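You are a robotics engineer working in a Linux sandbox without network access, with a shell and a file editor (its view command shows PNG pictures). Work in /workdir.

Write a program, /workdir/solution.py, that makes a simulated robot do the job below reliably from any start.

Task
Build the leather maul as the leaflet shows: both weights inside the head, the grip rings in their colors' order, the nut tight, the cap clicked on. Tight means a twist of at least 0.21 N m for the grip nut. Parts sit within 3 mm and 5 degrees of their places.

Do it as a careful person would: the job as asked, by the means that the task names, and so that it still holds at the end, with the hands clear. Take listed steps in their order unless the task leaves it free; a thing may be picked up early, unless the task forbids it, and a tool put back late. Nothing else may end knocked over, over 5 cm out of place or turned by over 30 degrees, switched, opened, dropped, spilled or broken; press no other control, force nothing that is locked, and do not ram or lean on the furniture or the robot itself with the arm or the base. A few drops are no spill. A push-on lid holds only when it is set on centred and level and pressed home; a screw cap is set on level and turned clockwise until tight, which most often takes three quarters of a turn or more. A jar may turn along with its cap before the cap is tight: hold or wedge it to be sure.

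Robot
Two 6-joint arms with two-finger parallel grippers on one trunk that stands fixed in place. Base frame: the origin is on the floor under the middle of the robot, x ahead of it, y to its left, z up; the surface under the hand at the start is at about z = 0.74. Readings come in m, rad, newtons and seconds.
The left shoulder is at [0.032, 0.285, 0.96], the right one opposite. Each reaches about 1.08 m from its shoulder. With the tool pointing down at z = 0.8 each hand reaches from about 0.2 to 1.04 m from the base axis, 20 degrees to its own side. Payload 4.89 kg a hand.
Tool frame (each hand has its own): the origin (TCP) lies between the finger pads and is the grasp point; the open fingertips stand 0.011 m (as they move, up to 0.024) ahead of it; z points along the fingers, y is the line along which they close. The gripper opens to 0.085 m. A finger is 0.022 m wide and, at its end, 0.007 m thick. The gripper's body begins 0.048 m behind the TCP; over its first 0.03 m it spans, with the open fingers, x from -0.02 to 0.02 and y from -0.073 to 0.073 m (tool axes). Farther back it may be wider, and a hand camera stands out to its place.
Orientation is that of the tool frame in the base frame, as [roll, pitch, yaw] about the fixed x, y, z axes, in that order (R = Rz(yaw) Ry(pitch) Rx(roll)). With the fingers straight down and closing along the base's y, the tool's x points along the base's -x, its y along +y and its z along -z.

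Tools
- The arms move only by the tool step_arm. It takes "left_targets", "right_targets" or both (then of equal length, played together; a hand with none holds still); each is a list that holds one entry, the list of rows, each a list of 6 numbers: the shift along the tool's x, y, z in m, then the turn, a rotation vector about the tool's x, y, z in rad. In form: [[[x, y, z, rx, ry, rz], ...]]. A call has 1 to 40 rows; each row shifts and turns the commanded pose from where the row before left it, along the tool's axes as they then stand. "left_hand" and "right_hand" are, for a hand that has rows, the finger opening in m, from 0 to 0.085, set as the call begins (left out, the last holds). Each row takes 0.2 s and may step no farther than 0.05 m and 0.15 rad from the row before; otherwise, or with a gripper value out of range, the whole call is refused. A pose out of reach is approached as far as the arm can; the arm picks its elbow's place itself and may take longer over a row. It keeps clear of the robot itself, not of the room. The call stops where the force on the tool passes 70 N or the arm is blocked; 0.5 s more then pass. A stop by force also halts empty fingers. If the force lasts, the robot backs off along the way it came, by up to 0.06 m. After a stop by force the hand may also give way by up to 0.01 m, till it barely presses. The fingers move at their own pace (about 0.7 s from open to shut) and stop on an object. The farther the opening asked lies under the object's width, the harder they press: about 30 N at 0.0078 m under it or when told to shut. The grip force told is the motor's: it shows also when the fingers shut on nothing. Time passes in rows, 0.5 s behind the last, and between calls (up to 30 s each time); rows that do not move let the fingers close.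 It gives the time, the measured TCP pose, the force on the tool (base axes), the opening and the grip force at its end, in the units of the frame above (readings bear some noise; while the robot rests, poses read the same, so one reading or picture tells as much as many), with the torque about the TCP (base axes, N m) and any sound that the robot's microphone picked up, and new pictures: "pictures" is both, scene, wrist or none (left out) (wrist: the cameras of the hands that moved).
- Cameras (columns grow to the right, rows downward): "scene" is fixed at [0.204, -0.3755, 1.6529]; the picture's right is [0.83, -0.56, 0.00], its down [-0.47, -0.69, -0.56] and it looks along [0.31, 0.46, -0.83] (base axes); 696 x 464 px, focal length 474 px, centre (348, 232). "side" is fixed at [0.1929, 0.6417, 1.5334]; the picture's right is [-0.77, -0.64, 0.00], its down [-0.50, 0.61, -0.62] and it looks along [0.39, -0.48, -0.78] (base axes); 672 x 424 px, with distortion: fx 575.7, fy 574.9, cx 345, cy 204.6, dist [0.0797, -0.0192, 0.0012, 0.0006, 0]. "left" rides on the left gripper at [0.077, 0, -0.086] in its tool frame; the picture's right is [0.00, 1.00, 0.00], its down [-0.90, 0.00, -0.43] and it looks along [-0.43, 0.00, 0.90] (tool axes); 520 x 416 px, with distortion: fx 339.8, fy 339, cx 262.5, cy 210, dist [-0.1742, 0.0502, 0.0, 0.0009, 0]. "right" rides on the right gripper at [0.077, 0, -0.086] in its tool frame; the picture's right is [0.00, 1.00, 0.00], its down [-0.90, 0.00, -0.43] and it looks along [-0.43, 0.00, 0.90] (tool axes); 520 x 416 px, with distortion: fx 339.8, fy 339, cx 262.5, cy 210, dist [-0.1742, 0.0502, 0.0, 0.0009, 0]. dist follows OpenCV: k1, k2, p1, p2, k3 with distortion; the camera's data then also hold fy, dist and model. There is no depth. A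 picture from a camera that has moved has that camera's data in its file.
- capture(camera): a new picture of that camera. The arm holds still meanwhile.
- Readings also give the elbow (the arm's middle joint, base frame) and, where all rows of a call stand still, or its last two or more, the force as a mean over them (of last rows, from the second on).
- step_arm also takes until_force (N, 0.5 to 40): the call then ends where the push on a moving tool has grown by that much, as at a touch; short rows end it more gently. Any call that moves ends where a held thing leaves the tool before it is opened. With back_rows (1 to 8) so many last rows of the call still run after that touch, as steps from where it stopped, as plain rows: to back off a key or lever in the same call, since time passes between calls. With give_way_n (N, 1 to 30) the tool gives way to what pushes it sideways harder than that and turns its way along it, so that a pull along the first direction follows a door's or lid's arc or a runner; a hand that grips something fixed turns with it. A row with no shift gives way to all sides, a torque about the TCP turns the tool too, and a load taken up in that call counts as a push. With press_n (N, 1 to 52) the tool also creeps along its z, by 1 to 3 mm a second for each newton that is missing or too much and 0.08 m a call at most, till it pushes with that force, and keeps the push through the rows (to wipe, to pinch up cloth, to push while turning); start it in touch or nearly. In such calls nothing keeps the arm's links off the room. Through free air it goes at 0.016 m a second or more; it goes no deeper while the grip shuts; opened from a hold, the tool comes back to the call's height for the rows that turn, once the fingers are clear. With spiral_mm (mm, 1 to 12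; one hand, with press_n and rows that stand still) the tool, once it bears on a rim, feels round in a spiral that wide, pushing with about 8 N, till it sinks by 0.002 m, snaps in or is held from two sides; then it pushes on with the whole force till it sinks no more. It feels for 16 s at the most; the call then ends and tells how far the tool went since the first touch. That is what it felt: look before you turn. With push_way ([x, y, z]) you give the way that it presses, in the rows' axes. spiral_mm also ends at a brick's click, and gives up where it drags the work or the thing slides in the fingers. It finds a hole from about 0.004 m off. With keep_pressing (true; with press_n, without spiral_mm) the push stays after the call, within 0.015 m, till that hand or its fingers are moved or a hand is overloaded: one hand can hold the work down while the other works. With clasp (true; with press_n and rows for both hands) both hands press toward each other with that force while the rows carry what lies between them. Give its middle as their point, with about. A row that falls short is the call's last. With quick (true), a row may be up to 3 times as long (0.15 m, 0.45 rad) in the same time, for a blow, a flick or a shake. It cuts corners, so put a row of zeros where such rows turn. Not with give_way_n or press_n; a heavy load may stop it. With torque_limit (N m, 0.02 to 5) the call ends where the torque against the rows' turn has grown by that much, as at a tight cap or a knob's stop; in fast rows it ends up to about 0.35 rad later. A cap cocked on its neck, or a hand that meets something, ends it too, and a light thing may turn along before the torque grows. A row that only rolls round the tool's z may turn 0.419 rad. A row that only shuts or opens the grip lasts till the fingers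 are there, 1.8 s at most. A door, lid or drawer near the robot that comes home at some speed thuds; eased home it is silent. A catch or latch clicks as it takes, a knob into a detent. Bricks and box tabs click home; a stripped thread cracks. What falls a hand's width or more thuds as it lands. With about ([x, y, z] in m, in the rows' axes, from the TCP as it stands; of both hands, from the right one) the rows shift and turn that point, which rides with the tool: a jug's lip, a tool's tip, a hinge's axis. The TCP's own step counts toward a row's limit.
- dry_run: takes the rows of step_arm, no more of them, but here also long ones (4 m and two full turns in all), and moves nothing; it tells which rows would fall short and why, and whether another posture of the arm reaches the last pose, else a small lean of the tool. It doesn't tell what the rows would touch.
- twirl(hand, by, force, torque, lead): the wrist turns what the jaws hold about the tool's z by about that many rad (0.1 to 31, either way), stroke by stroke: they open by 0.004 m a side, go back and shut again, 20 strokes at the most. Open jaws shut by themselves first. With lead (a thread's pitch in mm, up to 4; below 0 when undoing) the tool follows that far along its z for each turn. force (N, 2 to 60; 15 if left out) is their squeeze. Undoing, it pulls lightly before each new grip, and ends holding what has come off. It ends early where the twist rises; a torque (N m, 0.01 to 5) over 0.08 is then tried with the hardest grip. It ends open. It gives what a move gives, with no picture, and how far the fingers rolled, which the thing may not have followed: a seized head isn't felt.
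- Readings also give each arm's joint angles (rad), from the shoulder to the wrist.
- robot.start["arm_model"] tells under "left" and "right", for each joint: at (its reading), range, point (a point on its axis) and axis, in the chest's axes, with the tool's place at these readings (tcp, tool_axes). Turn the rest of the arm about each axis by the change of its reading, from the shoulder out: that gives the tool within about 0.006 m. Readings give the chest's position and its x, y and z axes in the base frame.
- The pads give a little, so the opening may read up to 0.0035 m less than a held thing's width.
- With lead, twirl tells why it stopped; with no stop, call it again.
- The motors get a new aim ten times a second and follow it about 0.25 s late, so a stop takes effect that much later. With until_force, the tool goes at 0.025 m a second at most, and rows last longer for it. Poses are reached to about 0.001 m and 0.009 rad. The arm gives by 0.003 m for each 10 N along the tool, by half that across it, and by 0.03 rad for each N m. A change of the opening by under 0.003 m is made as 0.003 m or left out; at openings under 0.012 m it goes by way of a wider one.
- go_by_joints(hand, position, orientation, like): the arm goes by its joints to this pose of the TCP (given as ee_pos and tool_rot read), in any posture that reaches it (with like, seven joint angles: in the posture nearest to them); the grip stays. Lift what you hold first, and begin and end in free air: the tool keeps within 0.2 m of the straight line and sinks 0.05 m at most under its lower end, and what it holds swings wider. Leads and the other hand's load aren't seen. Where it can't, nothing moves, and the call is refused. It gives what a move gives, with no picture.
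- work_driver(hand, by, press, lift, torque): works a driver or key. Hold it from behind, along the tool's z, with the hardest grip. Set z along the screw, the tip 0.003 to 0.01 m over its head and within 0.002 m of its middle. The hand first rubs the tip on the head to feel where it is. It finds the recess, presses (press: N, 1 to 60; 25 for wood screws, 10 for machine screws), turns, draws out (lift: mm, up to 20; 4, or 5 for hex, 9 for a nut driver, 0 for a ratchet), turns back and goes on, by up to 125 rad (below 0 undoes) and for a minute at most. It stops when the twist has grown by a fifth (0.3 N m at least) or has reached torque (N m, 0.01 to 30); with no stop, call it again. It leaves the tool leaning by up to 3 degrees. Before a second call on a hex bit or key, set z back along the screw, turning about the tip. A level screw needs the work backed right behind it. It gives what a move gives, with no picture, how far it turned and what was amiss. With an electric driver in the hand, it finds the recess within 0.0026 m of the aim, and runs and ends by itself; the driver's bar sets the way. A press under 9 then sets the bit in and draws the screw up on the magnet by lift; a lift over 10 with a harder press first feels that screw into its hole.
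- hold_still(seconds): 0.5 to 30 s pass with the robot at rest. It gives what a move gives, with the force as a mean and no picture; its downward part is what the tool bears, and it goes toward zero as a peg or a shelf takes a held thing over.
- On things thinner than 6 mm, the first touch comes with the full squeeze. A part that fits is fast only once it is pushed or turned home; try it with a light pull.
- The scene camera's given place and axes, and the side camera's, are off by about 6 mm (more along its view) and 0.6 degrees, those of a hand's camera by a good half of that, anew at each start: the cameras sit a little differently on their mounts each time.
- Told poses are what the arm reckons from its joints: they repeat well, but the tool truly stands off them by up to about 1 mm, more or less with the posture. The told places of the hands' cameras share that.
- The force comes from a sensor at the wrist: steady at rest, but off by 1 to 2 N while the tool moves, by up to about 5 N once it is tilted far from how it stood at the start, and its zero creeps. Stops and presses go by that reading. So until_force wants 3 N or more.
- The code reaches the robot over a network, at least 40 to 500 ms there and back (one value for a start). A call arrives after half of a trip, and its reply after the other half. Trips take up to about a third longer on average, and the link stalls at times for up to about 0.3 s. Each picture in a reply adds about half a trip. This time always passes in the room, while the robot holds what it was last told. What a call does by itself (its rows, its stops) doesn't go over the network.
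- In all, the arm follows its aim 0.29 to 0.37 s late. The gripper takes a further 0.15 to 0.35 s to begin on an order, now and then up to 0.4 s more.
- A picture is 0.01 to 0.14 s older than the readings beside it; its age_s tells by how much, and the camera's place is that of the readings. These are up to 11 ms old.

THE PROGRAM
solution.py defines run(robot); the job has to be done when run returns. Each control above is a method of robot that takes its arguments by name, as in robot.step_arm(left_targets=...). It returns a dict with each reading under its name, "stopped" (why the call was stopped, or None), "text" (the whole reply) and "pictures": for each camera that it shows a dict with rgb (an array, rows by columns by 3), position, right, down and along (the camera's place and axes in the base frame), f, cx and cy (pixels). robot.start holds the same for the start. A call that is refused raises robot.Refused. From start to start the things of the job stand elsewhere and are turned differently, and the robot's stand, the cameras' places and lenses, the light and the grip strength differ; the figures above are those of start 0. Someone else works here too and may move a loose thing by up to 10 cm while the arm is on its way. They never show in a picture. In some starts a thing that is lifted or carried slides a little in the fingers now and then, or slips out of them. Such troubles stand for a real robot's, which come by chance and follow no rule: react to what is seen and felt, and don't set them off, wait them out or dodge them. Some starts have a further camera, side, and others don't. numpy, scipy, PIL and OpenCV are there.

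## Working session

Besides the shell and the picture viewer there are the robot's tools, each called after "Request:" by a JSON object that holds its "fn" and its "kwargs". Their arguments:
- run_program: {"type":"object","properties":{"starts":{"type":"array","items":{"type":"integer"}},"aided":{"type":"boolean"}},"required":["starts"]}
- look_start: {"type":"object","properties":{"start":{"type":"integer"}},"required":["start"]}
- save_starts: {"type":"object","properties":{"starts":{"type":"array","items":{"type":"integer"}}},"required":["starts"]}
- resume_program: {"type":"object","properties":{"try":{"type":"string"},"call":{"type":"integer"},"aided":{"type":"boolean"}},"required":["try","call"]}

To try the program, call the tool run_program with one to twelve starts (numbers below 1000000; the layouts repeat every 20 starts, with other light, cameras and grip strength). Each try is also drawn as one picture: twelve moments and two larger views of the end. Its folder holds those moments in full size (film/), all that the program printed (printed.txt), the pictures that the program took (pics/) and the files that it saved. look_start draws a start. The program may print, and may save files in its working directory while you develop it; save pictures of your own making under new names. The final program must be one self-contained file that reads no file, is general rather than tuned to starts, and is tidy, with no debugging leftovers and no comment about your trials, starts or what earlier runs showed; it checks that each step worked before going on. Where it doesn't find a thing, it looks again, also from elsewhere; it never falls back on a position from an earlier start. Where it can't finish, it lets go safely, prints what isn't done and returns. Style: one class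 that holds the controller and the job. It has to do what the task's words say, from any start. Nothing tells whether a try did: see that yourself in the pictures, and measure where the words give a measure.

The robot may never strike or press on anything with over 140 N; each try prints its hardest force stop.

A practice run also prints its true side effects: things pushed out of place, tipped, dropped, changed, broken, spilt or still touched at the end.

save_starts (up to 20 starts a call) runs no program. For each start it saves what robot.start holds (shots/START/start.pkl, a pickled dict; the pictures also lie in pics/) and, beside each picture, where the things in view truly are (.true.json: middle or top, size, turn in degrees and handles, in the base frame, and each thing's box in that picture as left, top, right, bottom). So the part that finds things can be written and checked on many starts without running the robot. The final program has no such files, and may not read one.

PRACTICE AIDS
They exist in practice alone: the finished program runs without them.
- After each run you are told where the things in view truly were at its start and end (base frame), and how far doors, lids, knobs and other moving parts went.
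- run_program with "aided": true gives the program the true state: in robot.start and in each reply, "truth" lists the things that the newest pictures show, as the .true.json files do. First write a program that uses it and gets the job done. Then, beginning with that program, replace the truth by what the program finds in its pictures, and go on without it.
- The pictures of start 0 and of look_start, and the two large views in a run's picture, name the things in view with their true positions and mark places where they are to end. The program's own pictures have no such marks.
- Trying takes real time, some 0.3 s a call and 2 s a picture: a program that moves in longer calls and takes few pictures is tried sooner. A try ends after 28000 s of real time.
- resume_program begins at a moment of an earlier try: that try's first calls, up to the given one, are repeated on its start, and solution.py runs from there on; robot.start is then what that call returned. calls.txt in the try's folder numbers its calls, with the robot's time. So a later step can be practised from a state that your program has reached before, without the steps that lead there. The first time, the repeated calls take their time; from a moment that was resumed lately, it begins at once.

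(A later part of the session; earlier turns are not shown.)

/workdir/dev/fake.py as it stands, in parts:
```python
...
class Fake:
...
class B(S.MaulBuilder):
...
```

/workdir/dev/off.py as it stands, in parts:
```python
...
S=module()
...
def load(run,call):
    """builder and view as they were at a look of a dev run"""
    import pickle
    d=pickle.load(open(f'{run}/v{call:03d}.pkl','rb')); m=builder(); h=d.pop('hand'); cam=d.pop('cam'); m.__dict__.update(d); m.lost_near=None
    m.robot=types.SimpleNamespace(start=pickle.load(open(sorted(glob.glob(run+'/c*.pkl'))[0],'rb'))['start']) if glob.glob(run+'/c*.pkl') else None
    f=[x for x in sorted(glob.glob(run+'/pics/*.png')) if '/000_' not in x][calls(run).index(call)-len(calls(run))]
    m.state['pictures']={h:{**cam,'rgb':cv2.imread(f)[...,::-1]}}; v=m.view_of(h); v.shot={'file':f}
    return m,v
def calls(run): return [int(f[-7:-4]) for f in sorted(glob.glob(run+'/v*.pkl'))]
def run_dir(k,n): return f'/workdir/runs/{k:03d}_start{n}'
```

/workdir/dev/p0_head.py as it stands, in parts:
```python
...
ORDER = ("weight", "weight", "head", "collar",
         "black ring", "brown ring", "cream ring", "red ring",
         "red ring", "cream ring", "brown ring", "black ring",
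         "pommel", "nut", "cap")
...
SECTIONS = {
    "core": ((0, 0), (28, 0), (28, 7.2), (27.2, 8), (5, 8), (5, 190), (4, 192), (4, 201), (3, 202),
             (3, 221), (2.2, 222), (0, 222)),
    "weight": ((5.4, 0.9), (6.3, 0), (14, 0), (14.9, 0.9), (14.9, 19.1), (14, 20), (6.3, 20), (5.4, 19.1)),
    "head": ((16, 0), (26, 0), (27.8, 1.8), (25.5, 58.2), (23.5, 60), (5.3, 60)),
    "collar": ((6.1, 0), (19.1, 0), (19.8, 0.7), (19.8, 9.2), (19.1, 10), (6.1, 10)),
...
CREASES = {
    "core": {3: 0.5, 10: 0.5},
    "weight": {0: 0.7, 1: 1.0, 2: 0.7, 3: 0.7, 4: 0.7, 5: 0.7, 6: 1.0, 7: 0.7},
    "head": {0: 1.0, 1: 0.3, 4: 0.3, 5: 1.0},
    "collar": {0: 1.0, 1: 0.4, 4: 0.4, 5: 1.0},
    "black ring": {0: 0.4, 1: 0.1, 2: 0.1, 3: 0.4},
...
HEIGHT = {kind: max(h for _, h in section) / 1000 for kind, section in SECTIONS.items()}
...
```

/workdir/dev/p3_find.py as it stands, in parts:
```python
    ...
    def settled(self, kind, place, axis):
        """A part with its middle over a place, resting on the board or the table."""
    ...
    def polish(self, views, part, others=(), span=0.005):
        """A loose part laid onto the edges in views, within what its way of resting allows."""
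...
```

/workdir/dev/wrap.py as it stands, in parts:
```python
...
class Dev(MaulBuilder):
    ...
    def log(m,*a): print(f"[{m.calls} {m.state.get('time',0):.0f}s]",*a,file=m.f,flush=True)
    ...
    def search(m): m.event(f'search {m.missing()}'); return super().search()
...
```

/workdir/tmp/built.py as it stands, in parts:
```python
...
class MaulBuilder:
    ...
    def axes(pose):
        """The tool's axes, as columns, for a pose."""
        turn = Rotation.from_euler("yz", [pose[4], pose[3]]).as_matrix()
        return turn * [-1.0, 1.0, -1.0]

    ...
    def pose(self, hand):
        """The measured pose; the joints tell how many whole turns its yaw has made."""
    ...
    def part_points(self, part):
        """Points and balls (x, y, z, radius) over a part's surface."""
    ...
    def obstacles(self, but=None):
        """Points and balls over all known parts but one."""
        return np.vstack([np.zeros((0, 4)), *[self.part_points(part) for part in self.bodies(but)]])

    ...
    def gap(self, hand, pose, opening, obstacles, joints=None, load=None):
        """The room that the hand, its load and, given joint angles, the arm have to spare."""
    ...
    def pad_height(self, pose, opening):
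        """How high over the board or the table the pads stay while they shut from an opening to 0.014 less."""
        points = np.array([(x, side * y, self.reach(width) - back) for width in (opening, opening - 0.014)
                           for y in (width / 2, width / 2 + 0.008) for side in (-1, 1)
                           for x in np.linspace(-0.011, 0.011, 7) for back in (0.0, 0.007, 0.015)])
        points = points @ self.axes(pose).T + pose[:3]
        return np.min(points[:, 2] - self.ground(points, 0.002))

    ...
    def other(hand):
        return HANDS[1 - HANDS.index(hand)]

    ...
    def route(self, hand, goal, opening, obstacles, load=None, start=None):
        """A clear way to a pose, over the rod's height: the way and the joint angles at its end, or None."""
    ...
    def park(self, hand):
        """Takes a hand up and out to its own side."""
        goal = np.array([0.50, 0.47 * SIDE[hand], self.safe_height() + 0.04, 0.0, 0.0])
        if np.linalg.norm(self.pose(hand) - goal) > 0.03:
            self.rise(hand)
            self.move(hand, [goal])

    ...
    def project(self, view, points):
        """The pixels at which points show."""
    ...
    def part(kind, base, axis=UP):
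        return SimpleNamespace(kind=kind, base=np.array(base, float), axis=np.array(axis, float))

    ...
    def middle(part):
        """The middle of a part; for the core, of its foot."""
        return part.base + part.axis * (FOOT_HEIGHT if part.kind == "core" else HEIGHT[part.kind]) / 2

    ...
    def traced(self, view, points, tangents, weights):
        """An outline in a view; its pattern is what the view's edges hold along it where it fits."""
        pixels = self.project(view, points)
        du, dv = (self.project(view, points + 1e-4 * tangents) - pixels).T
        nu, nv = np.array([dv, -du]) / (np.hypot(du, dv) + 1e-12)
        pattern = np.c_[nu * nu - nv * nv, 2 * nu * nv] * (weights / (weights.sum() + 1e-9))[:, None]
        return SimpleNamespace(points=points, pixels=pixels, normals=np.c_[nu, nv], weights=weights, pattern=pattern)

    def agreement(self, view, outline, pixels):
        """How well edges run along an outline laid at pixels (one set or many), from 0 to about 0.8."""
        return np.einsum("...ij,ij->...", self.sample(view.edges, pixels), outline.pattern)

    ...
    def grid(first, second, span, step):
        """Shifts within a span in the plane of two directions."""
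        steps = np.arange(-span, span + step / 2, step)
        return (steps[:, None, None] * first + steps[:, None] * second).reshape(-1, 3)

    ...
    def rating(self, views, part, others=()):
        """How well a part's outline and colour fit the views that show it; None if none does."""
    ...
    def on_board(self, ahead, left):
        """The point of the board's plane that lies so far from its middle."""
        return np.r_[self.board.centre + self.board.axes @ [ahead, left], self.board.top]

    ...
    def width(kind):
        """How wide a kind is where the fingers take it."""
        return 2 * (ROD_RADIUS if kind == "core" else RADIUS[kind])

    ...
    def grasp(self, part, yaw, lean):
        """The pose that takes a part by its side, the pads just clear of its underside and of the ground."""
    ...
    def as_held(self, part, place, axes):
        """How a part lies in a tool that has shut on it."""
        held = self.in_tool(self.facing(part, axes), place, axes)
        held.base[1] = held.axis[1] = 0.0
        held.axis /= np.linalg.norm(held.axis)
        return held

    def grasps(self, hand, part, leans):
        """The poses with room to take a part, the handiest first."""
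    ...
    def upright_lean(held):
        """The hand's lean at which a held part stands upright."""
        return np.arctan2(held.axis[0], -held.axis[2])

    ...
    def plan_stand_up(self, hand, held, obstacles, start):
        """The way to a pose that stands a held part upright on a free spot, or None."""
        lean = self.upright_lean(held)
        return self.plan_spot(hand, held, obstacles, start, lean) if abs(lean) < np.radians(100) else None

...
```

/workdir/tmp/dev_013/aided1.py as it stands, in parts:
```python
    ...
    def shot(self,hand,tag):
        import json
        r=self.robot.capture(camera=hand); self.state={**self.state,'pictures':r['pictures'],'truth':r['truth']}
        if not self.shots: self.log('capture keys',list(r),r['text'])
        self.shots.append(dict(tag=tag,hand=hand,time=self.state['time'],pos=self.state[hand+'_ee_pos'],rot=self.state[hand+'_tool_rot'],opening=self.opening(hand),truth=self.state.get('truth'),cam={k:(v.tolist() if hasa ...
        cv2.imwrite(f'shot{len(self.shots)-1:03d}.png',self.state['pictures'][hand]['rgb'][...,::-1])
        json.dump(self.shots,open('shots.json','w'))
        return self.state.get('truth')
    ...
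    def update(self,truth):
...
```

```bash
cd /workdir; ls runs/026_start46/c*.pkl | tr '\n' ' '; awk -F'[][ ]' '$2>=208 && $2<=292' runs/026_start46/log.txt | cut -c1-170 | grep -vE 'review' | sed -n '1,22p;70,100p'
```

```text
runs/026_start46/c069.pkl runs/026_start46/c086.pkl runs/026_start46/c102.pkl runs/026_start46/c118.pkl runs/026_start46/c133.pkl runs/026_start46/c148.pkl runs/026_start46/c163.pkl runs/026_start46/c178.pkl runs/026_start46/c194.pkl runs/026_start46/c210.pkl runs/026_start46/c224.pkl runs/026_start46/c238.pkl runs/026_start46/c251.pkl runs/026_start46/c264.pkl runs/026_start46/c277.pkl runs/026_start46/c290.pkl runs/026_start46/c307.pkl runs/026_start46/c324.pkl runs/026_start46/c339.pkl runs/026_start46/c352.pkl runs/026_start46/c367.pkl runs/026_start46/c381.pkl runs/026_start46/c396.pkl runs/026_start46/c411.pkl runs/026_start46/c547.pkl [208 640s]     r 3  [ 0.5868  0.1348  1.0291 -0.2636 -0.007 ] F [0.3, -0.2, -0.4] tq -0.05 op 0.048 0.0 
[209 641s]     r 1  [ 0.5991  0.1319  1.0295 -0.2636  0.002 ] F [-0.2, 0.0, -0.2] tq -0.03 op 0.048 0.0 
[210 642s] maul True 0.64 moved [ 0.2 -0.1  0. ] err [0.4 0.5 0.2] tilt 0.0/0
[210 642s] seat red ring 0.78 -0.8 0.1172 err [ 0.4  0.5 -0.9] tilt 0.0/0
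[211 646s]     r 14  [ 0.5    -0.4699  1.0686  0.0016 -0.003 ] F [0.3, 0.2, -0.5] tq -0.04 op 0.048 0.1 
[211 646s] ===== pick red ring left [75. 35.] [0.7139 0.2903 0.769 ] [ 0.2506  0.9681 -0.0023]
[212 651s]     l 12  [0.7194 0.3139 1.0294 1.3144 0.611 ] F [0.3, -1.1, -1.9] tq -0.02 op 0.048 0.2 
[213 659s]     l 38 {'until_force': 8} [0.7201 0.3121 0.8406 1.3187 0.612 ] F [0.7, -2.1, 0.0] tq -0.07 op 0.048 0.0 
[215 664s]     l 12 {'until_force': 8} [0.7196 0.3138 0.7818 1.3196 0.616 ] F [0.2, -1.4, -0.9] tq 0.01 op 0.048 0.1 
[217 666s]     l 1 {'until_force': 8} [0.7202 0.3136 0.7808 1.3175 0.604 ] F [0.4, -1.7, -1.1] tq -0.06 op 0.048 0.1 
[218 668s]     l 2  [0.7203 0.3133 0.7807 1.3185 0.604 ] F [0.1, -1.2, -0.8] tq -0.01 op 0.0328 20.7 
[218 668s] !! set down red ring
[219 672s]     l 16  [ 0.731  -0.1174  1.0342  1.3095  0.595 ] F [0.3, -1.4, -1.4] tq -0.03 op 0.0328 20.6 
[220 681s]     l 40 {'until_force': 8} [ 0.7321 -0.1162  0.8349  1.3102  0.599 ] F [0.1, -1.1, -1.0] tq 0.03 op 0.0328 21.0 
[221 683s]     l 8 {'until_force': 8} [ 0.732  -0.1163  0.796   1.3102  0.599 ] F [0.2, -1.2, -1.3] tq 0.0 op 0.0328 21.2 
[222 685s]     l 4 {'until_force': 4.0} [ 0.7318 -0.1165  0.7809  1.3096  0.599 ] F [0.3, -1.3, -1.0] tq 0.04 op 0.0328 20.8 stopped in row 4 (left hand): the force on th
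[223 687s]     l 2  [ 0.7318 -0.1166  0.7809  1.3095  0.595 ] F [0.5, -1.2, -1.2] tq -0.02 op 0.048 0.0 
[224 689s]     l 6  [ 0.7314 -0.1157  1.0292  1.3106  0.597 ] F [0.4, -1.7, -0.7] tq -0.04 op 0.048 0.0 
[225 692s]     l 15  [ 0.5003  0.4699  1.0697 -0.0036 -0.002 ] F [-0.2, 0.3, -2.0] tq 0.01 op 0.048 0.1 
[225 692s] ===== pick red ring right [75. 35.] [ 0.7255 -0.1401  0.7691] [0.2582 0.9661 0.    ]
[226 698s]     r 12  [ 0.7317 -0.117   1.029   1.3057  0.611 ] F [0.3, -0.8, 0.3] tq -0.01 op 0.048 0.1 
[227 707s]     r 38 {'until_force': 8} [ 0.731  -0.1168  0.8433  1.3144  0.607 ] F [0.1, -0.7, 0.3] tq 0.02 op 0.048 0.1 
[276 856s]     r 2  [ 0.729  -0.1168  0.7801  1.3102  0.63  ] F [-0.1, -1.0, 0.7] tq 0.04 op 0.048 0.0 
[277 858s]     r 6  [ 0.7289 -0.1174  1.0293  1.3122  0.627 ] F [0.0, -0.9, 0.5] tq 0.01 op 0.048 0.1 
[277 858s] ===== pick red ring right [75. 35.] [ 0.7226 -0.1411  0.7691] [0.2551 0.9669 0.    ]
[278 862s]     r 1  [ 0.7281 -0.1173  1.0289  1.3125  0.614 ] F [0.1, -1.0, -0.1] tq 0.02 op 0.048 0.1 
[279 870s]     r 38 {'until_force': 8} [ 0.7289 -0.1184  0.8433  1.3128  0.617 ] F [0.2, -1.1, 0.4] tq 0.01 op 0.048 0.0 
[281 875s]     r 13 {'until_force': 8} [ 0.7293 -0.1185  0.7813  1.3174  0.612 ] F [-0.1, -0.8, 0.9] tq 0.05 op 0.048 0.0 
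[283 878s]     r 1 {'until_force': 8} [ 0.7279 -0.1181  0.7812  1.3274  0.611 ] F [0.4, -0.8, 0.5] tq 0.0 op 0.048 0.1 
[284 880s]     r 2  [ 0.7289 -0.1187  0.7813  1.3284  0.611 ] F [0.0, -1.0, 0.3] tq 0.02 op 0.0328 20.5 
[284 880s] !! set down red ring
[285 885s]     r 21  [ 0.6053  0.3432  1.0301  0.2592 -0.956 ] F [-0.2, -1.1, -0.3] tq 0.12 op 0.0328 21.0 
[286 894s]     r 40 {'until_force': 8} [ 0.6044  0.3419  0.8296  0.2583 -0.947 ] F [-0.1, -1.0, -0.3] tq 0.14 op 0.0328 20.9 
[287 897s]     r 8 {'until_force': 8} [ 0.6038  0.3426  0.7888  0.2587 -0.947 ] F [-0.2, -1.0, -0.3] tq 0.13 op 0.0328 21.0 
[288 898s]     r 4 {'until_force': 4.0} [ 0.604   0.3428  0.7767  0.2583 -0.947 ] F [0.3, -0.6, 0.7] tq 0.13 op 0.0328 20.9 stopped in row 4 (right hand): the force on th
[289 900s]     r 2  [ 0.604   0.3427  0.7768  0.2585 -0.942 ] F [0.1, -0.9, -0.1] tq 0.1 op 0.048 0.1 
[290 902s]     r 6  [ 0.6035  0.3427  1.0294  0.2587 -0.946 ] F [0.3, -1.0, -0.7] tq 0.11 op 0.048 0.0 
[291 907s]     r 19  [ 0.4997 -0.4696  1.0695  0.0006 -0.002 ] F [-0.5, -0.1, -0.5] tq -0.03 op 0.048 0.0 
[291 907s] ===== pick red ring left [0. 0.] [0.6157 0.3459 0.7522] [0. 0. 1.]
[292 910s]     l 4  [ 0.6156  0.3469  1.0296 -0.0036 -0.002 ] F [-0.1, -0.6, -1.6] tq -0.02 op 0.048 0.1 
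```

```bash
cd /workdir; cat > tmp/leans.py <<'EOF'
import sys; sys.path.insert(0,'/workdir/dev')
from off import *
run=run_dir(26,46); m,v=load(run,calls(run)[-1]); m.parts=[]; m.core=None
none=np.zeros((0,4))
spot=m.on_board(-0.03,0)
for K in ('red ring','collar','pommel','weight','nut','cap','head'):
    print(K)
    for sgn in ((1,) if K not in S.ONE_WAY_UP else (1,-1)):
      for lean in (-55,-50,-45,-40,-35,-30,-20,-10,0,10,20,30,35,40,45,50,55,60,65,70):
        p=m.settled(K,spot,np.array([sgn*1.0,0,0])); pose=m.grasp(p,0.0,np.radians(lean)); op=m.width(K)+S.PLAY
        g=m.gap('left',pose,op,none); held=m.as_held(p,pose[:3],m.axes(pose)); ul=m.upright_lean(held)
        q=np.r_[0,0,0,0,ul]; A=m.axes(q); load_=m.part_points(held)
        q[:3]=spot-np.r_[(A@m.middle(held))[:2],np.min(load_[:,:3]@A[2])]
        if abs(ul)<np.radians(100): print(f'  sgn {sgn} pick {lean:4d} gap {1000*g:6.1f} -> put {np.degrees(ul):5.0f} gap {1000*m.gap("left",q,op,none):6.1f} pad {1000*m.pad_height(q,op):5.1f}', 'OK' if g>S.MIN_GAP and m.gap("left",q,op,none)>S.MIN_GAP and m.pad_height(q,op)>-0.003 else '')
EOF
OMP_NUM_THREADS=1 python3 tmp/leans.py
```

```text
red ring
  sgn 1 pick  -55 gap   -0.8 -> put    35 gap   31.2 pad   2.0 
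  sgn 1 pick  -50 gap   10.7 -> put    40 gap   29.3 pad   2.0 OK
  sgn 1 pick  -45 gap   22.3 -> put    45 gap   27.2 pad   2.0 OK
  sgn 1 pick  -40 gap   30.9 -> put    50 gap    9.6 pad   2.0 OK
  sgn 1 pick  -35 gap   33.2 -> put    55 gap  -12.8 pad   2.0 
  sgn 1 pick  -30 gap   35.4 -> put    60 gap  -34.2 pad   2.0 
  sgn 1 pick  -20 gap   39.5 -> put    70 gap  -73.1 pad   2.0 
  sgn 1 pick  -10 gap   43.0 -> put    80 gap -106.0 pad   2.0 
  sgn 1 pick    0 gap   45.8 -> put    90 gap -131.8 pad   2.0 
  sgn 1 pick   10 gap   43.0 -> put   -80 gap  -64.0 pad   2.0 
  sgn 1 pick   20 gap   39.5 -> put   -70 gap  -40.8 pad   2.0 
  sgn 1 pick   30 gap   35.4 -> put   -60 gap  -16.3 pad   2.0 
  sgn 1 pick   35 gap   33.2 -> put   -55 gap   -3.7 pad   2.0 
  sgn 1 pick   40 gap   30.9 -> put   -50 gap    9.0 pad   2.0 OK
  sgn 1 pick   45 gap   25.6 -> put   -45 gap   20.9 pad   2.0 OK
  sgn 1 pick   50 gap    2.4 -> put   -40 gap   29.3 pad   2.0 
  sgn 1 pick   55 gap  -19.7 -> put   -35 gap   31.2 pad   2.0 
  sgn 1 pick   60 gap  -40.6 -> put   -30 gap   33.0 pad   2.0 
  sgn 1 pick   65 gap  -60.2 -> put   -25 gap   34.6 pad   2.0 
  sgn 1 pick   70 gap  -78.3 -> put   -20 gap   35.9 pad   2.0 
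collar
  sgn 1 pick  -55 gap    1.8 -> put    35 gap   31.6 pad   2.0 
  sgn 1 pick  -50 gap   13.2 -> put    40 gap   29.6 pad   2.0 OK
  sgn 1 pick  -45 gap   24.8 -> put    45 gap   27.5 pad   2.0 OK
  sgn 1 pick  -40 gap   34.2 -> put    50 gap    9.9 pad   2.0 OK
  sgn 1 pick  -35 gap   36.5 -> put    55 gap  -12.4 pad   2.0 
  sgn 1 pick  -30 gap   38.7 -> put    60 gap  -33.8 pad   2.0 
  sgn 1 pick  -20 gap   42.8 -> put    70 gap  -72.6 pad   2.0 
  sgn 1 pick  -10 gap   46.3 -> put    80 gap -105.4 pad   2.0 
  sgn 1 pick    0 gap   49.1 -> put    90 gap -131.1 pad   2.0 
  sgn 1 pick   10 gap   46.3 -> put   -80 gap  -64.1 pad   2.0 
  sgn 1 pick   20 gap   42.8 -> put   -70 gap  -41.1 pad   2.0 
  sgn 1 pick   30 gap   38.7 -> put   -60 gap  -16.6 pad   2.0 
  sgn 1 pick   35 gap   36.5 -> put   -55 gap   -4.1 pad   2.0 
  sgn 1 pick   40 gap   34.2 -> put   -50 gap    8.5 pad   2.0 OK
  sgn 1 pick   45 gap   25.6 -> put   -45 gap   20.4 pad   2.0 OK
  sgn 1 pick   50 gap    2.5 -> put   -40 gap   29.6 pad   2.0 
  sgn 1 pick   55 gap  -19.6 -> put   -35 gap   31.6 pad   2.0 
  sgn 1 pick   60 gap  -40.5 -> put   -30 gap   33.4 pad   2.0 
  sgn 1 pick   65 gap  -60.1 -> put   -25 gap   35.0 pad   2.0 
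  sgn 1 pick   70 gap  -78.1 -> put   -20 gap   36.3 pad   2.0 
pommel
  sgn 1 pick  -55 gap    1.3 -> put    35 gap   31.5 pad   2.0 
  sgn 1 pick  -50 gap   12.8 -> put    40 gap   29.6 pad   2.0 OK
  sgn 1 pick  -45 gap   24.4 -> put    45 gap   27.4 pad   2.0 OK
  sgn 1 pick  -40 gap   33.7 -> put    50 gap    9.9 pad   2.0 OK
  sgn 1 pick  -35 gap   36.0 -> put    55 gap  -12.5 pad   2.0 
  sgn 1 pick  -30 gap   38.2 -> put    60 gap  -33.8 pad   2.0 
  sgn 1 pick  -20 gap   42.3 -> put    70 gap  -72.7 pad   2.0 
  sgn 1 pick  -10 gap   45.8 -> put    80 gap -105.5 pad   2.0 
  sgn 1 pick    0 gap   48.6 -> put    90 gap -131.2 pad   2.0 
  sgn 1 pick   10 gap   45.8 -> put   -80 gap  -64.1 pad   2.0 
  sgn 1 pick   20 gap   42.3 -> put   -70 gap  -41.0 pad   2.0 
  sgn 1 pick   30 gap   38.2 -> put   -60 gap  -16.5 pad   2.0 
  sgn 1 pick   35 gap   36.0 -> put   -55 gap   -4.0 pad   2.0 
  sgn 1 pick   40 gap   33.7 -> put   -50 gap    8.6 pad   2.0 OK
  sgn 1 pick   45 gap   25.3 -> put   -45 gap   20.5 pad   2.0 OK
  sgn 1 pick   50 gap    2.2 -> put   -40 gap   29.6 pad   2.0 
  sgn 1 pick   55 gap  -19.9 -> put   -35 gap   31.5 pad   2.0 
  sgn 1 pick   60 gap  -40.8 -> put   -30 gap   33.3 pad   2.0 
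  sgn 1 pick   65 gap  -60.4 -> put   -25 gap   34.9 pad   2.0 
  sgn 1 pick   70 gap  -78.4 -> put   -20 gap   36.2 pad   2.0 
weight
  sgn 1 pick  -55 gap   -4.0 -> put    35 gap   30.9 pad   2.0 
  sgn 1 pick  -50 gap    8.7 -> put    40 gap   29.0 pad   2.0 OK
  sgn 1 pick  -45 gap   20.6 -> put    45 gap   26.9 pad   2.0 OK
  sgn 1 pick  -40 gap   28.7 -> put    50 gap    9.5 pad   2.0 OK
  sgn 1 pick  -35 gap   31.0 -> put    55 gap  -12.9 pad   2.0 
  sgn 1 pick  -30 gap   33.2 -> put    60 gap  -34.3 pad   2.0 
  sgn 1 pick  -20 gap   37.2 -> put    70 gap  -73.3 pad   2.0 
  sgn 1 pick  -10 gap   40.6 -> put    80 gap -106.2 pad   2.0 
  sgn 1 pick    0 gap   43.4 -> put    90 gap -132.0 pad   2.0 
  sgn 1 pick   10 gap   40.6 -> put   -80 gap  -63.9 pad   2.0 
  sgn 1 pick   20 gap   37.2 -> put   -70 gap  -40.7 pad   2.0 
  sgn 1 pick   30 gap   33.2 -> put   -60 gap  -16.1 pad   2.0 
  sgn 1 pick   35 gap   31.0 -> put   -55 gap   -3.5 pad   2.0 
  sgn 1 pick   40 gap   28.7 -> put   -50 gap    9.2 pad   2.0 OK
  sgn 1 pick   45 gap   26.4 -> put   -45 gap   21.1 pad   2.0 OK
  sgn 1 pick   50 gap    4.6 -> put   -40 gap   29.0 pad   2.0 
  sgn 1 pick   55 gap  -17.6 -> put   -35 gap   30.9 pad   2.0 
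  sgn 1 pick   60 gap  -38.6 -> put   -30 gap   32.7 pad   2.0 
  sgn 1 pick   65 gap  -58.2 -> put   -25 gap   34.2 pad   2.0 
  sgn 1 pick   70 gap  -76.4 -> put   -20 gap   35.6 pad   2.0 
nut
  sgn 1 pick    0 gap   42.3 -> put   -90 gap  -85.0 pad   2.0 
  sgn 1 pick   10 gap   39.5 -> put   -80 gap  -63.9 pad   2.0 
  sgn 1 pick   20 gap   36.1 -> put   -70 gap  -40.7 pad   2.0 
  sgn 1 pick   30 gap   32.1 -> put   -60 gap  -16.0 pad   2.0 
  sgn 1 pick   35 gap   30.4 -> put   -55 gap   -3.4 pad   2.0 
  sgn 1 pick   40 gap   28.4 -> put   -50 gap    9.3 pad   2.0 OK
  sgn 1 pick   45 gap   25.4 -> put   -45 gap   21.2 pad   2.0 OK
  sgn 1 pick   50 gap    2.3 -> put   -40 gap   28.9 pad   2.0 
  sgn 1 pick   55 gap  -19.9 -> put   -35 gap   30.9 pad   2.0 
  sgn 1 pick   60 gap  -40.9 -> put   -30 gap   32.6 pad   2.0 
  sgn 1 pick   65 gap  -60.6 -> put   -25 gap   34.1 pad   2.0 
  sgn 1 pick   70 gap  -78.9 -> put   -20 gap   35.5 pad   2.0 
  sgn -1 pick  -55 gap   -2.3 -> put    35 gap   30.9 pad   2.0 
  sgn -1 pick  -50 gap    9.2 -> put    40 gap   28.9 pad   2.0 OK
  sgn -1 pick  -45 gap   20.7 -> put    45 gap   26.8 pad   2.0 OK
  sgn -1 pick  -40 gap   28.4 -> put    50 gap    8.7 pad   2.0 OK
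  sgn -1 pick  -35 gap   30.4 -> put    55 gap  -13.4 pad   2.0 
  sgn -1 pick  -30 gap   32.1 -> put    60 gap  -34.5 pad   2.0 
  sgn -1 pick  -20 gap   36.1 -> put    70 gap  -73.4 pad   2.0 
  sgn -1 pick  -10 gap   39.5 -> put    80 gap -106.3 pad   2.0 
  sgn -1 pick    0 gap   42.3 -> put    90 gap -132.2 pad   2.0 
cap
  sgn 1 pick    0 gap   39.1 -> put   -90 gap  -83.0 pad   4.0 
  sgn 1 pick   10 gap   36.6 -> put   -80 gap  -61.8 pad   4.0 
  sgn 1 pick   20 gap   34.7 -> put   -70 gap  -38.5 pad   4.0 
  sgn 1 pick   30 gap   31.8 -> put   -60 gap  -13.8 pad   4.0 
  sgn 1 pick   35 gap   30.1 -> put   -55 gap   -1.2 pad   4.0 
  sgn 1 pick   40 gap   28.2 -> put   -50 gap   11.6 pad   4.0 OK
  sgn 1 pick   45 gap   23.9 -> put   -45 gap   23.6 pad   4.0 OK
  sgn 1 pick   50 gap    0.7 -> put   -40 gap   30.7 pad   4.0 
  sgn 1 pick   55 gap  -21.5 -> put   -35 gap   32.6 pad   4.0 
  sgn 1 pick   60 gap  -42.5 -> put   -30 gap   34.3 pad   4.0 
  sgn 1 pick   65 gap  -62.3 -> put   -25 gap   35.9 pad   4.0 
  sgn 1 pick   70 gap  -80.5 -> put   -20 gap   37.2 pad   4.0 
  sgn -1 pick  -55 gap   -2.0 -> put    35 gap   32.6 pad   4.0 
  sgn -1 pick  -50 gap    9.5 -> put    40 gap   30.7 pad   4.0 OK
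  sgn -1 pick  -45 gap   21.1 -> put    45 gap   28.6 pad   4.0 OK
  sgn -1 pick  -40 gap   28.2 -> put    50 gap    6.8 pad   4.0 OK
  sgn -1 pick  -35 gap   30.1 -> put    55 gap  -15.4 pad   4.0 
  sgn -1 pick  -30 gap   31.8 -> put    60 gap  -36.5 pad   4.0 
  sgn -1 pick  -20 gap   34.7 -> put    70 gap  -74.5 pad   4.0 
  sgn -1 pick  -10 gap   36.6 -> put    80 gap -106.1 pad   4.0 
  sgn -1 pick    0 gap   39.1 -> put    90 gap -131.7 pad   4.0 
head
  sgn 1 pick    0 gap   58.0 -> put   -90 gap  -54.0 pad  33.0 
  sgn 1 pick   10 gap   55.1 -> put   -80 gap  -33.6 pad  33.0 
  sgn 1 pick   20 gap   51.6 -> put   -70 gap  -11.0 pad  33.0 
  sgn 1 pick   30 gap   47.5 -> put   -60 gap   13.0 pad  33.0 OK
  sgn 1 pick   35 gap   45.2 -> put   -55 gap   25.4 pad  33.0 OK
  sgn 1 pick   40 gap   42.8 -> put   -50 gap   37.8 pad  33.0 OK
  sgn 1 pick   45 gap   24.5 -> put   -45 gap   49.5 pad  33.0 OK
  sgn 1 pick   50 gap    1.6 -> put   -40 gap   60.6 pad  33.0 
  sgn 1 pick   55 gap  -20.3 -> put   -35 gap   63.3 pad  33.0 
  sgn 1 pick   60 gap  -41.0 -> put   -30 gap   65.1 pad  33.0 
  sgn 1 pick   65 gap  -60.4 -> put   -25 gap   66.7 pad  33.0 
  sgn 1 pick   70 gap  -78.2 -> put   -20 gap   68.1 pad  33.0 
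  sgn -1 pick  -55 gap    8.2 -> put    35 gap   63.3 pad  33.0 OK
  sgn -1 pick  -50 gap   19.5 -> put    40 gap   61.2 pad  33.0 OK
  sgn -1 pick  -45 gap   30.9 -> put    45 gap   47.2 pad  33.0 OK
  sgn -1 pick  -40 gap   42.2 -> put    50 gap   24.2 pad  33.0 OK
  sgn -1 pick  -35 gap   45.2 -> put    55 gap    2.0 pad  33.0 
  sgn -1 pick  -30 gap   47.5 -> put    60 gap  -19.1 pad  33.0 
  sgn -1 pick  -20 gap   51.6 -> put    70 gap  -57.6 pad  33.0 
  sgn -1 pick  -10 gap   55.1 -> put    80 gap  -90.1 pad  33.0 
  sgn -1 pick    0 gap   58.0 -> put    90 gap -115.6 pad  33.0 
```

```bash
cd /workdir; cat > tmp/why.py <<'EOF'
import sys; sys.path.insert(0,'/workdir/dev')
from fake import *
from off import calls
def restore(run,c):
    d=pickle.load(open(f'{run}/c{c:03d}.pkl','rb')); n=int(run.split('start')[-1])%20
    r=Fake(n); r.start={**r.start,**d.pop('start')}
    v=pickle.load(open(f'{run}/v{max(x for x in calls(run) if x<=c):03d}.pkl','rb'))
    m=B(r); r.m=m; r.st={**r.st,**v['state']}; m.state=r.st; m.__dict__.update(d); return r,m
if __name__=='__main__':
  run=sys.argv[1]
  for c in map(int,sys.argv[2].split(',')):
    r,m=restore(run,c); K=S.ORDER[m.built]; part=next(p for p in m.parts if p.kind==K); print(c,K,part.base.round(3),part.axis.round(2),'core',m.core.base.round(3),'board',m.board.centre.round(3),m.board.half.round(3))
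    for hand in S.HANDS:
        m.park(m.other(hand)); m.park(hand); obstacles=m.obstacles(part)
        for lean in (45,-45):
            for pose in m.grasps(hand,part,(lean,)):
                held=m.as_held(part,pose[:3],m.axes(pose)); found=m.route(hand,pose,m.width(K)+S.PLAY,obstacles)
                way=found and m.plan_stand_up(hand,held,obstacles,(pose,found[1]))
                print('  ',hand,lean,np.degrees(pose[3]).round(),'route',bool(found),'stand',way and way[-1].round(2))
EOF
OMP_NUM_THREADS=1 python3 tmp/why.py runs/026_start46 210,224,238,251; OMP_NUM_THREADS=1 python3 tmp/why.py runs/026_start129 433,447
```

```text
210 red ring [0.71 0.29 0.77] [ 0.25  0.97 -0.  ] core [0.59 0.14 0.75] board [0.7  0.04] [0.16 0.42]
   left 45 75.0 route True stand [ 0.72 -0.14  0.78  0.79 -0.79]
   left 45 -105.0 route False stand None
   left -45 75.0 route False stand None
   left -45 -105.0 route True stand [ 0.72 -0.14  0.78 -2.36  0.79]
   right 45 75.0 route False stand None
   right 45 -105.0 route False stand None
   right -45 75.0 route False stand None
   right -45 -105.0 route False stand None
224 red ring [ 0.73 -0.14  0.77] [0.26 0.97 0.  ] core [0.59 0.14 0.75] board [0.7  0.04] [0.16 0.42]
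   left 45 75.0 route True stand [ 0.72  0.28  0.78  0.26 -0.79]
   left 45 -105.0 route False stand None
   left -45 75.0 route False stand None
   left -45 -105.0 route True stand [ 0.73  0.28  0.78 -1.31  0.79]
   right 45 75.0 route False stand None
   right 45 -105.0 route True stand [ 0.66 -0.21  0.78 -1.31 -0.79]
   right -45 75.0 route True stand [ 0.67 -0.22  0.78  0.79  0.79]
   right -45 -105.0 route False stand None
238 red ring [ 0.7  -0.19  0.77] [0.71 0.71 0.  ] core [0.59 0.14 0.75] board [0.7  0.04] [0.16 0.42]
   left 45 45.0 route False stand None
   left 45 -135.0 route False stand None
   left -45 -135.0 route False stand None
   right 45 45.0 route False stand None
   right 45 -135.0 route True stand [ 0.61  0.34  0.78  0.79 -0.79]
   right -45 -135.0 route False stand None
251 red ring [ 0.73 -0.14  0.77] [0.26 0.97 0.  ] core [0.59 0.14 0.75] board [0.7  0.04] [0.16 0.42]
   left 45 75.0 route True stand [ 0.72  0.28  0.78  0.26 -0.79]
   left 45 -105.0 route False stand None
   left -45 75.0 route False stand None
   left -45 -105.0 route True stand [ 0.73  0.28  0.78 -1.31  0.79]
   right 45 75.0 route False stand None
   right 45 -105.0 route True stand [ 0.66 -0.21  0.78 -1.31 -0.79]
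   right -45 75.0 route True stand [ 0.67 -0.22  0.78  0.79  0.79]
   right -45 -105.0 route False stand None
433 cap [0.69 0.14 0.76] [-0.71 -0.71  0.  ] core [ 0.59 -0.05  0.75] board [0.69 0.04] [0.16 0.42]
   left 45 45.0 route True stand None
   left -45 -135.0 route True stand None
   right 45 45.0 route False stand None
   right -45 -135.0 route False stand None
447 cap [0.66 0.16 0.76] [-0.71 -0.71  0.  ] core [ 0.59 -0.05  0.75] board [0.69 0.04] [0.16 0.42]
   left 45 45.0 route True stand None
   left 45 -135.0 route True stand [ 0.73  0.1   0.78 -1.83 -0.79]
   left -45 45.0 route True stand [0.74 0.1  0.78 0.79 0.79]
   left -45 -135.0 route True stand None
   right 45 45.0 route False stand None
   right 45 -135.0 route False stand None
   right -45 45.0 route True stand [ 0.73  0.08  0.78 -1.31  0.79]
   right -45 -135.0 route False stand None
```

```bash
cd /workdir; awk -F'[][ ]' '$2>=285 && $2<=322' runs/026_start130/log.txt | grep -E '=====|!!|stock|review|held|seat|lower' | cut -c1-220; grep -l 'tilt [0-9.]*/180' runs/0*/log.txt | while read f; do echo $f; grep -E '(review|held) (nut|cap|head).*/(180|90)$' $f | cut -c1-120; done; cat tmp/ring.py | head -40
```

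```text
[285 864s] seat pommel 0.72 -0.8 0.1838 err [-0.5 -0.4 -1.7] tilt 0.0/0
[285 864s] ===== pick nut left [-135.   35.] [0.6394 0.0425 0.7652] [-0.7111 -0.703   0.0101]
[288 880s] review nut 0.5814440110037997 err [-0.1  0.  -0.8] tilt 89.2/90
[290 886s] review nut 0.4921129375458203 err [ 0.2 -0.2 -1.2] tilt 88.7/90
[292 889s] !! set down nut
[293 892s]     l 27  [ 0.6219  0.0258  1.0254 -2.3645  0.607 ] F [-0.7, 0.2, 0.6] tq -0.05 op 0.0 21.3 heard: thud | stopped in row 7 (left hand): the held thing left the tool; the commanded pose is now the measured one
[293 892s] !! heard: thud | stopped in row 7 (left hand): the held thing left the tool; the commanded pose is now the measured one
[294 894s] !! TROUBLE the nut slipped out of the fingers
[294 894s] !! search ['nut']
[299 908s] stock 2 views 0 s missing [] ['nut [0.692 0.085 0.751] [0. 0. 1.] 0.73']
[300 912s] ===== pick nut left [0. 0.] [0.6917 0.0852 0.7514] [0. 0. 1.]
[303 926s] review nut 0.6581383154927171 err [-2.1 -0.5 -0.1] tilt 0.0/180
[305 931s] review nut 0.40659281481831916 err [-3.  -0.4 -0.1] tilt 0.0/180
[309 940s] held 0.53 slid [-2.6  0.3  3.4] err [ 0.2 -0.2 -3.9] tilt 0.3/180
[311 944s] lower met None aim 0.2035
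[316 951s] seat nut 0.17 -4.0 0.1995 err [0.  0.5 3.4] tilt 0.0/180
[316 951s] !! TROUBLE the nut is not to be seen on the rod
[316 951s] !! search ['nut']
[318 954s] seat nut 0.53 -12.2 0.1913 err [ 0.   0.7 -4.8] tilt 0.0/180
[322 964s] stock 2 views 5 s missing ['nut'] []
runs/015_start49/log.txt
runs/015_start57/log.txt
[65 176s] review head 0.843174686904888 err [ 0.5 -0.5 -0.1] tilt 90.6/90
[67 180s] review head 0.8365510973804287 err [ 0.4 -0.5 -0.2] tilt 90.8/90
runs/026_start123/log.txt
runs/026_start129/log.txt
[423 1240s] review cap 0.7445796362984067 err [-0.5  0.3  0.1] tilt 180.0/180
[425 1245s] review cap 0.6008818210598307 err [0.3 0.1 0.1] tilt 180.0/180
[437 1300s] review cap 0.7934772819240592 err [-0.1 -0.4  0. ] tilt 90.0/90
[439 1304s] review cap 0.5243487637559928 err [ 0.2 -0.1 -0.3] tilt 90.3/90
[450 1343s] review cap 0.8090379395147338 err [-0.6 -0.5  0.1] tilt 89.8/90
[452 1347s] review cap 0.7976804742642508 err [-0.3 -0.5  0.1] tilt 89.5/90
runs/026_start130/log.txt
[288 880s] review nut 0.5814440110037997 err [-0.1  0.  -0.8] tilt 89.2/90
[290 886s] review nut 0.4921129375458203 err [ 0.2 -0.2 -1.2] tilt 88.7/90
[303 926s] review nut 0.6581383154927171 err [-2.1 -0.5 -0.1] tilt 0.0/180
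[305 931s] review nut 0.40659281481831916 err [-3.  -0.4 -0.1] tilt 0.0/180
runs/026_start46/log.txt
import sys; sys.path.insert(0,'dev')
from off import *
def ring(m,v,p,r):
    a=np.linspace(0,2*np.pi,32,endpoint=False)[:,None]; top=m.middle(p)+[0,0,S.HEIGHT[p.kind]/2]
    pts=top+r*(np.cos(a)*S.AHEAD+np.sin(a)*S.LEFT); tan=-np.sin(a)*S.AHEAD+np.cos(a)*S.LEFT
    o=m.traced(v,pts,tan,np.ones(32)); return m.agreement(v,o,o.pixels)
R=(0.0065,0.007,0.0075,0.008,0.0085,0.009,0.0095)
for n,cs in ((80,(54,56)),(81,(60,62)),(83,(53,55))):
    for c in cs:
        m,v=load(run_dir(17,n),c); t=[t for t in m.state['truth'] if t['name']=='grip nut'][0]
        p=m.polish([v],m.settled('nut',np.array(t['centre']),S.UP))
        print('flip',n,c,np.array([ring(m,v,p,r) for r in R]))
rows=[]
for run in sorted(glob.glob('runs/01[567]_*')):
    for c in calls(run)[:8]:
        m,v=load(run,c); t=[t for t in m.state.get('truth') or [] if t['name']=='grip nut' and t['tilt']==0]
        if not t: continue
        m.board.centre,m.board.axes,m.board.half=np.array([0.7,0]),np.eye(2),np.array([1,1])
        p=m.polish([v],m.settled('nut',np.array(t[0]['centre']),S.UP),span=0.01)
        if (m.rating([v],p) or 0)>0.5 and m.outline(v,[p]).share>0.9: rows.append([ring(m,v,p,r) for r in R])
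print(len(rows)); print(np.percentile(rows,[5,50,90,99,100],axis=0))
```

```bash
cd /workdir; cat > tmp/nutpics.py <<'EOF'
import sys; sys.path.insert(0,'dev')
from off import *
ims=[]
def crop(m,v,c,half=60):
    px=m.project(v,c); u,w=int(px[0]),int(px[1]); im=cv2.imread(v.shot['file']); im=cv2.copyMakeBorder(im,100,100,100,100,0)
    return cv2.resize(im[w+100-half:w+100+half,u+100-half:u+100+half],(300,300),interpolation=cv2.INTER_CUBIC)
run=run_dir(26,130)
for c in (288,297,299,303,305,309):
    m,v=load(run,c); t=[t for t in m.state['truth'] if t['name']=='grip nut'][0]; ims.append(crop(m,v,np.array(t['centre']),30 if c in(297,299) else 70))
import re
for r in ('runs/026_start120','runs/026_start128'):
    cs=[int(re.match(r'\[(\d+)',l).group(1)) for l in open(r+'/log.txt') if re.search(r'review nut',l)][-2:]
    cs.append(next(x for x in calls(r) if x>cs[-1]))
    for c in cs:
        m,v=load(r,c); t=[t for t in m.state['truth'] if t['name']=='grip nut'][0]; ims.append(crop(m,v,np.array(t['centre']),70))
cv2.imwrite('tmp/nutpics.png',np.vstack([np.hstack(ims[:6]),np.hstack(ims[6:])]))
EOF
OMP_NUM_THREADS=1 python3 tmp/nutpics.py
```

```text
(no output)
```

View /workdir/tmp/nutpics.png

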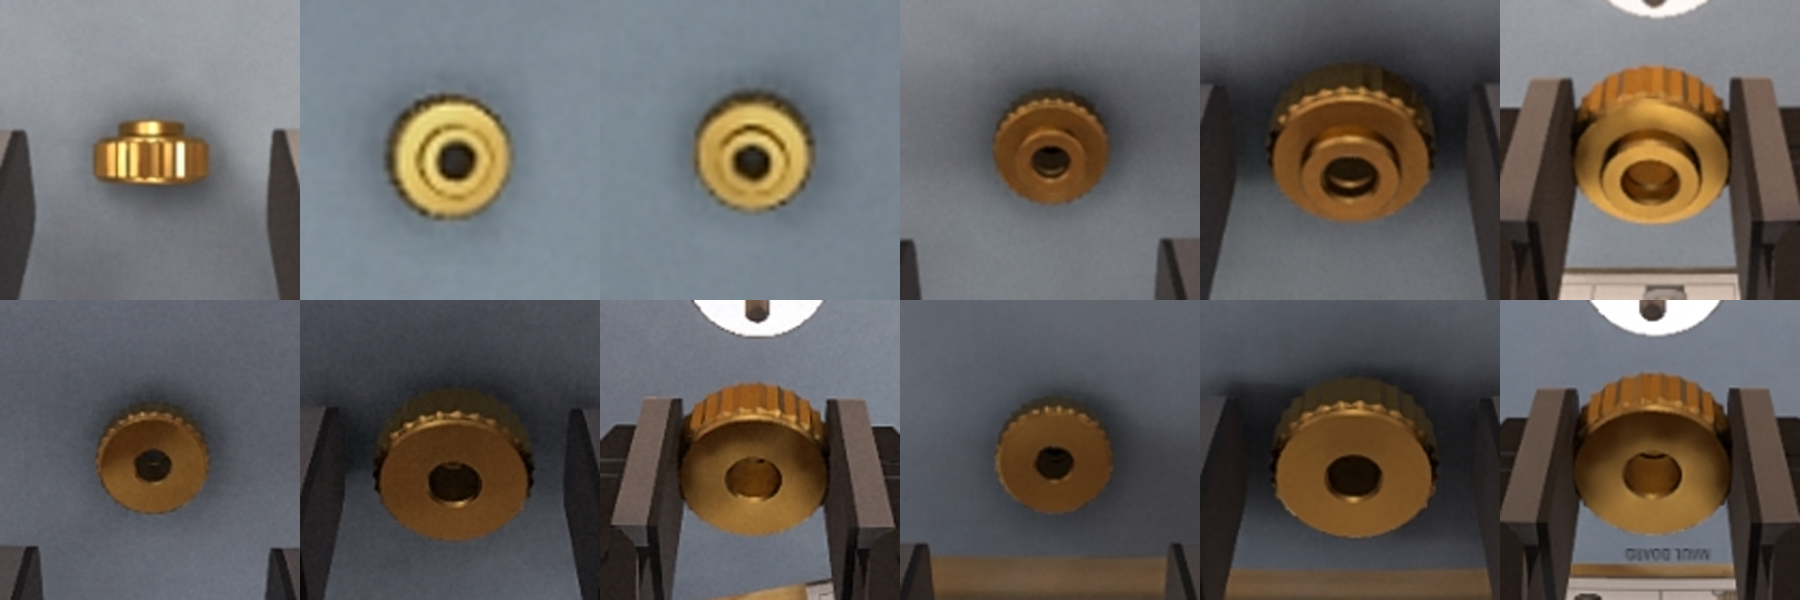

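```bash
cd /workdir; cat > tmp/way.py <<'EOF'
import sys,re; sys.path.insert(0,'dev')
from off import *
if len(sys.argv)>1:
    S.SECTIONS['nut']=((4.6, 0), (8, 0), (8, 4), (13, 4), (13.9, 5), (13.9, 13.8), (12.9, 15), (4.6, 15))
    S.CREASES['nut']={0:1.0,1:0.5,2:0.7,3:0.5,6:0.5,7:1.0}
def both(m,v,K,c):
    out=[]
    for ax in (S.UP,-S.UP):
        p=m.polish([v],m.settled(K,c,ax)); out.append(m.rating([v],p) or 0)
    return out
for K,name in (('nut','grip nut'),('cap','end cap'),('head','maul head')):
    rows={0:[],1:[]}
    for r in sorted(glob.glob('runs/01[4567]_*')+glob.glob('runs/026_*')):
        L=[l for l in open(r+'/log.txt') if f'review {K}' in l]
        for i,l in enumerate(L):
            c=int(re.match(r'\[(\d+)',l).group(1)); tilt=re.search(r'/(\d+)$',l.strip())
            if not tilt or int(tilt.group(1)) not in (0,180): continue
            try: m,v=load(r,c)
            except Exception: continue
            t=[t for t in m.state['truth'] if t['name']==name][0]; b=both(m,v,K,np.array(t['centre']))
            if t['tilt']==180: print(K,'flipped',r,c,np.round(b,2))
            else: rows[i%2].append(b+[b[0]-b[1]])
    for k in rows: print(K,'upright look',k,len(rows[k])); print(np.percentile(rows[k],[0,5,50,100],axis=0))
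EOF
(OMP_NUM_THREADS=1 python3 tmp/way.py > tmp/way0.txt &  OMP_NUM_THREADS=1 python3 tmp/way.py 1 > tmp/way1.txt; wait); cat tmp/way0.txt; echo; cat tmp/way1.txt
```

```text
nut flipped runs/026_start130 303 [0.66 0.67]
nut flipped runs/026_start130 305 [0.44 0.52]
nut upright look 0 33
[[ 0.6   0.37 -0.03]
 [ 0.69  0.44  0.1 ]
 [ 0.72  0.51  0.21]
 [ 0.79  0.66  0.33]]
nut upright look 1 33
[[ 0.49  0.26 -0.08]
 [ 0.51  0.28  0.01]
 [ 0.61  0.36  0.25]
 [ 0.7   0.63  0.4 ]]
cap flipped runs/026_start129 423 [0.69 0.74]
cap flipped runs/026_start129 425 [0.32 0.61]
cap upright look 0 39
[[0.6  0.44 0.08]
 [0.75 0.57 0.09]
 [0.86 0.72 0.14]
 [0.87 0.79 0.27]]
cap upright look 1 39
[[0.48 0.   0.16]
 [0.58 0.26 0.19]
 [0.69 0.4  0.27]
 [0.84 0.61 0.79]]
head upright look 0 43
[[0.67 0.12 0.42]
 [0.75 0.18 0.5 ]
 [0.78 0.24 0.55]
 [0.82 0.29 0.69]]
head upright look 1 41
[[0.64 0.08 0.46]
 [0.69 0.09 0.54]
 [0.77 0.13 0.62]
 [0.82 0.23 0.7 ]]

nut flipped runs/026_start130 303 [0.57 0.6 ]
nut flipped runs/026_start130 305 [0.33 0.49]
nut upright look 0 33
[[ 0.43  0.28 -0.01]
 [ 0.45  0.31  0.02]
 [ 0.55  0.41  0.17]
 [ 0.79  0.49  0.31]]
nut upright look 1 33
[[0.34 0.18 0.03]
 [0.36 0.2  0.04]
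 [0.46 0.27 0.2 ]
 [0.7  0.43 0.33]]
cap flipped runs/026_start129 423 [0.69 0.74]
cap flipped runs/026_start129 425 [0.32 0.61]
cap upright look 0 39
[[0.6  0.44 0.08]
 [0.75 0.57 0.09]
 [0.86 0.72 0.14]
 [0.87 0.79 0.27]]
cap upright look 1 39
[[0.48 0.   0.16]
 [0.58 0.26 0.19]
 [0.69 0.4  0.27]
 [0.84 0.61 0.79]]
head upright look 0 43
[[0.67 0.12 0.42]
 [0.75 0.18 0.5 ]
 [0.78 0.24 0.55]
 [0.82 0.29 0.69]]
head upright look 1 41
[[0.64 0.08 0.46]
 [0.69 0.09 0.54]
 [0.77 0.13 0.62]
 [0.82 0.23 0.7 ]]
```

```bash
cd /workdir; cat > tmp/way2.py <<'EOF'
import sys,re; sys.path.insert(0,'dev')
from off import *
def boss(m,v,c,R=0.008):
    a=np.linspace(0,2*np.pi,32,endpoint=False)[:,None]; top=c+[0,0,S.HEIGHT['nut']/2]
    out=np.cos(a)*S.AHEAD+np.sin(a)*S.LEFT; sh=m.grid(S.AHEAD,S.LEFT,0.004,0.0003); sc=[]
    for r in (0.0046,R):
        o=m.traced(v,top+r*out,np.cross(S.UP,out),np.ones(32)); sc.append(m.agreement(v,o,m.project(v,o.points+sh[:,None])))
    return np.min(sc,axis=0).max()
RS=(0.0075,0.008,0.0085)
K,name='nut','grip nut'; rows={0:[],1:[]}
for r in sorted(glob.glob('runs/01[34567]_*')+glob.glob('runs/026_*')):
    L=[l for l in open(r+'/log.txt') if f'review {K}' in l]
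    for i,l in enumerate(L):
        c=int(re.match(r'\[(\d+)',l).group(1)); tilt=re.search(r'/(\d+)$',l.strip())
        if not tilt or int(tilt.group(1)) not in (0,180): continue
        try: m,v=load(r,c)
        except Exception: continue
        t=[t for t in m.state['truth'] if t['name']==name][0]; p=m.polish([v],m.settled(K,np.array(t['centre']),S.UP)); b=[boss(m,v,m.middle(p),R) for R in RS]
        if t['tilt']==180: print(K,'flipped',r,c,np.round(b,2))
        else: rows[i%2].append(b)
for k in rows: print(K,'upright look',k,len(rows[k])); print(np.percentile(rows[k],[0,5,50,95,100],axis=0))
for k,n,cs in ((17,80,(54,56)),(17,81,(60,62)),(17,83,(53,55)),(26,130,(297,299))):
    for c in cs:
        m,v=load(run_dir(k,n),c); t=[t for t in m.state['truth'] if t['name']==name][0]; p=m.polish([v],m.settled(K,np.array(t['centre']),S.UP))
        print('far flipped',n,c,t['tilt'],np.round([boss(m,v,m.middle(p),R) for R in RS],2))
EOF
OMP_NUM_THREADS=1 python3 tmp/way2.py
```

```text
nut flipped runs/026_start130 303 [0.45 0.55 0.51]
nut flipped runs/026_start130 305 [0.45 0.49 0.48]
nut upright look 0 45
[[0.09 0.07 0.06]
 [0.1  0.07 0.07]
 [0.15 0.12 0.11]
 [0.2  0.17 0.17]
 [0.22 0.18 0.18]]
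nut upright look 1 44
[[0.07 0.06 0.04]
 [0.1  0.07 0.07]
 [0.14 0.11 0.09]
 [0.18 0.15 0.14]
 [0.22 0.22 0.22]]
far flipped 80 54 180 [0.32 0.29 0.3 ]
far flipped 80 56 180 [0.32 0.29 0.29]
far flipped 81 60 180 [0.42 0.4  0.38]
far flipped 81 62 180 [0.28 0.26 0.28]
far flipped 83 53 180 [0.4  0.36 0.36]
far flipped 83 55 180 [0.33 0.29 0.26]
far flipped 130 297 180 [0.44 0.44 0.42]
far flipped 130 299 180 [0.45 0.44 0.42]
```

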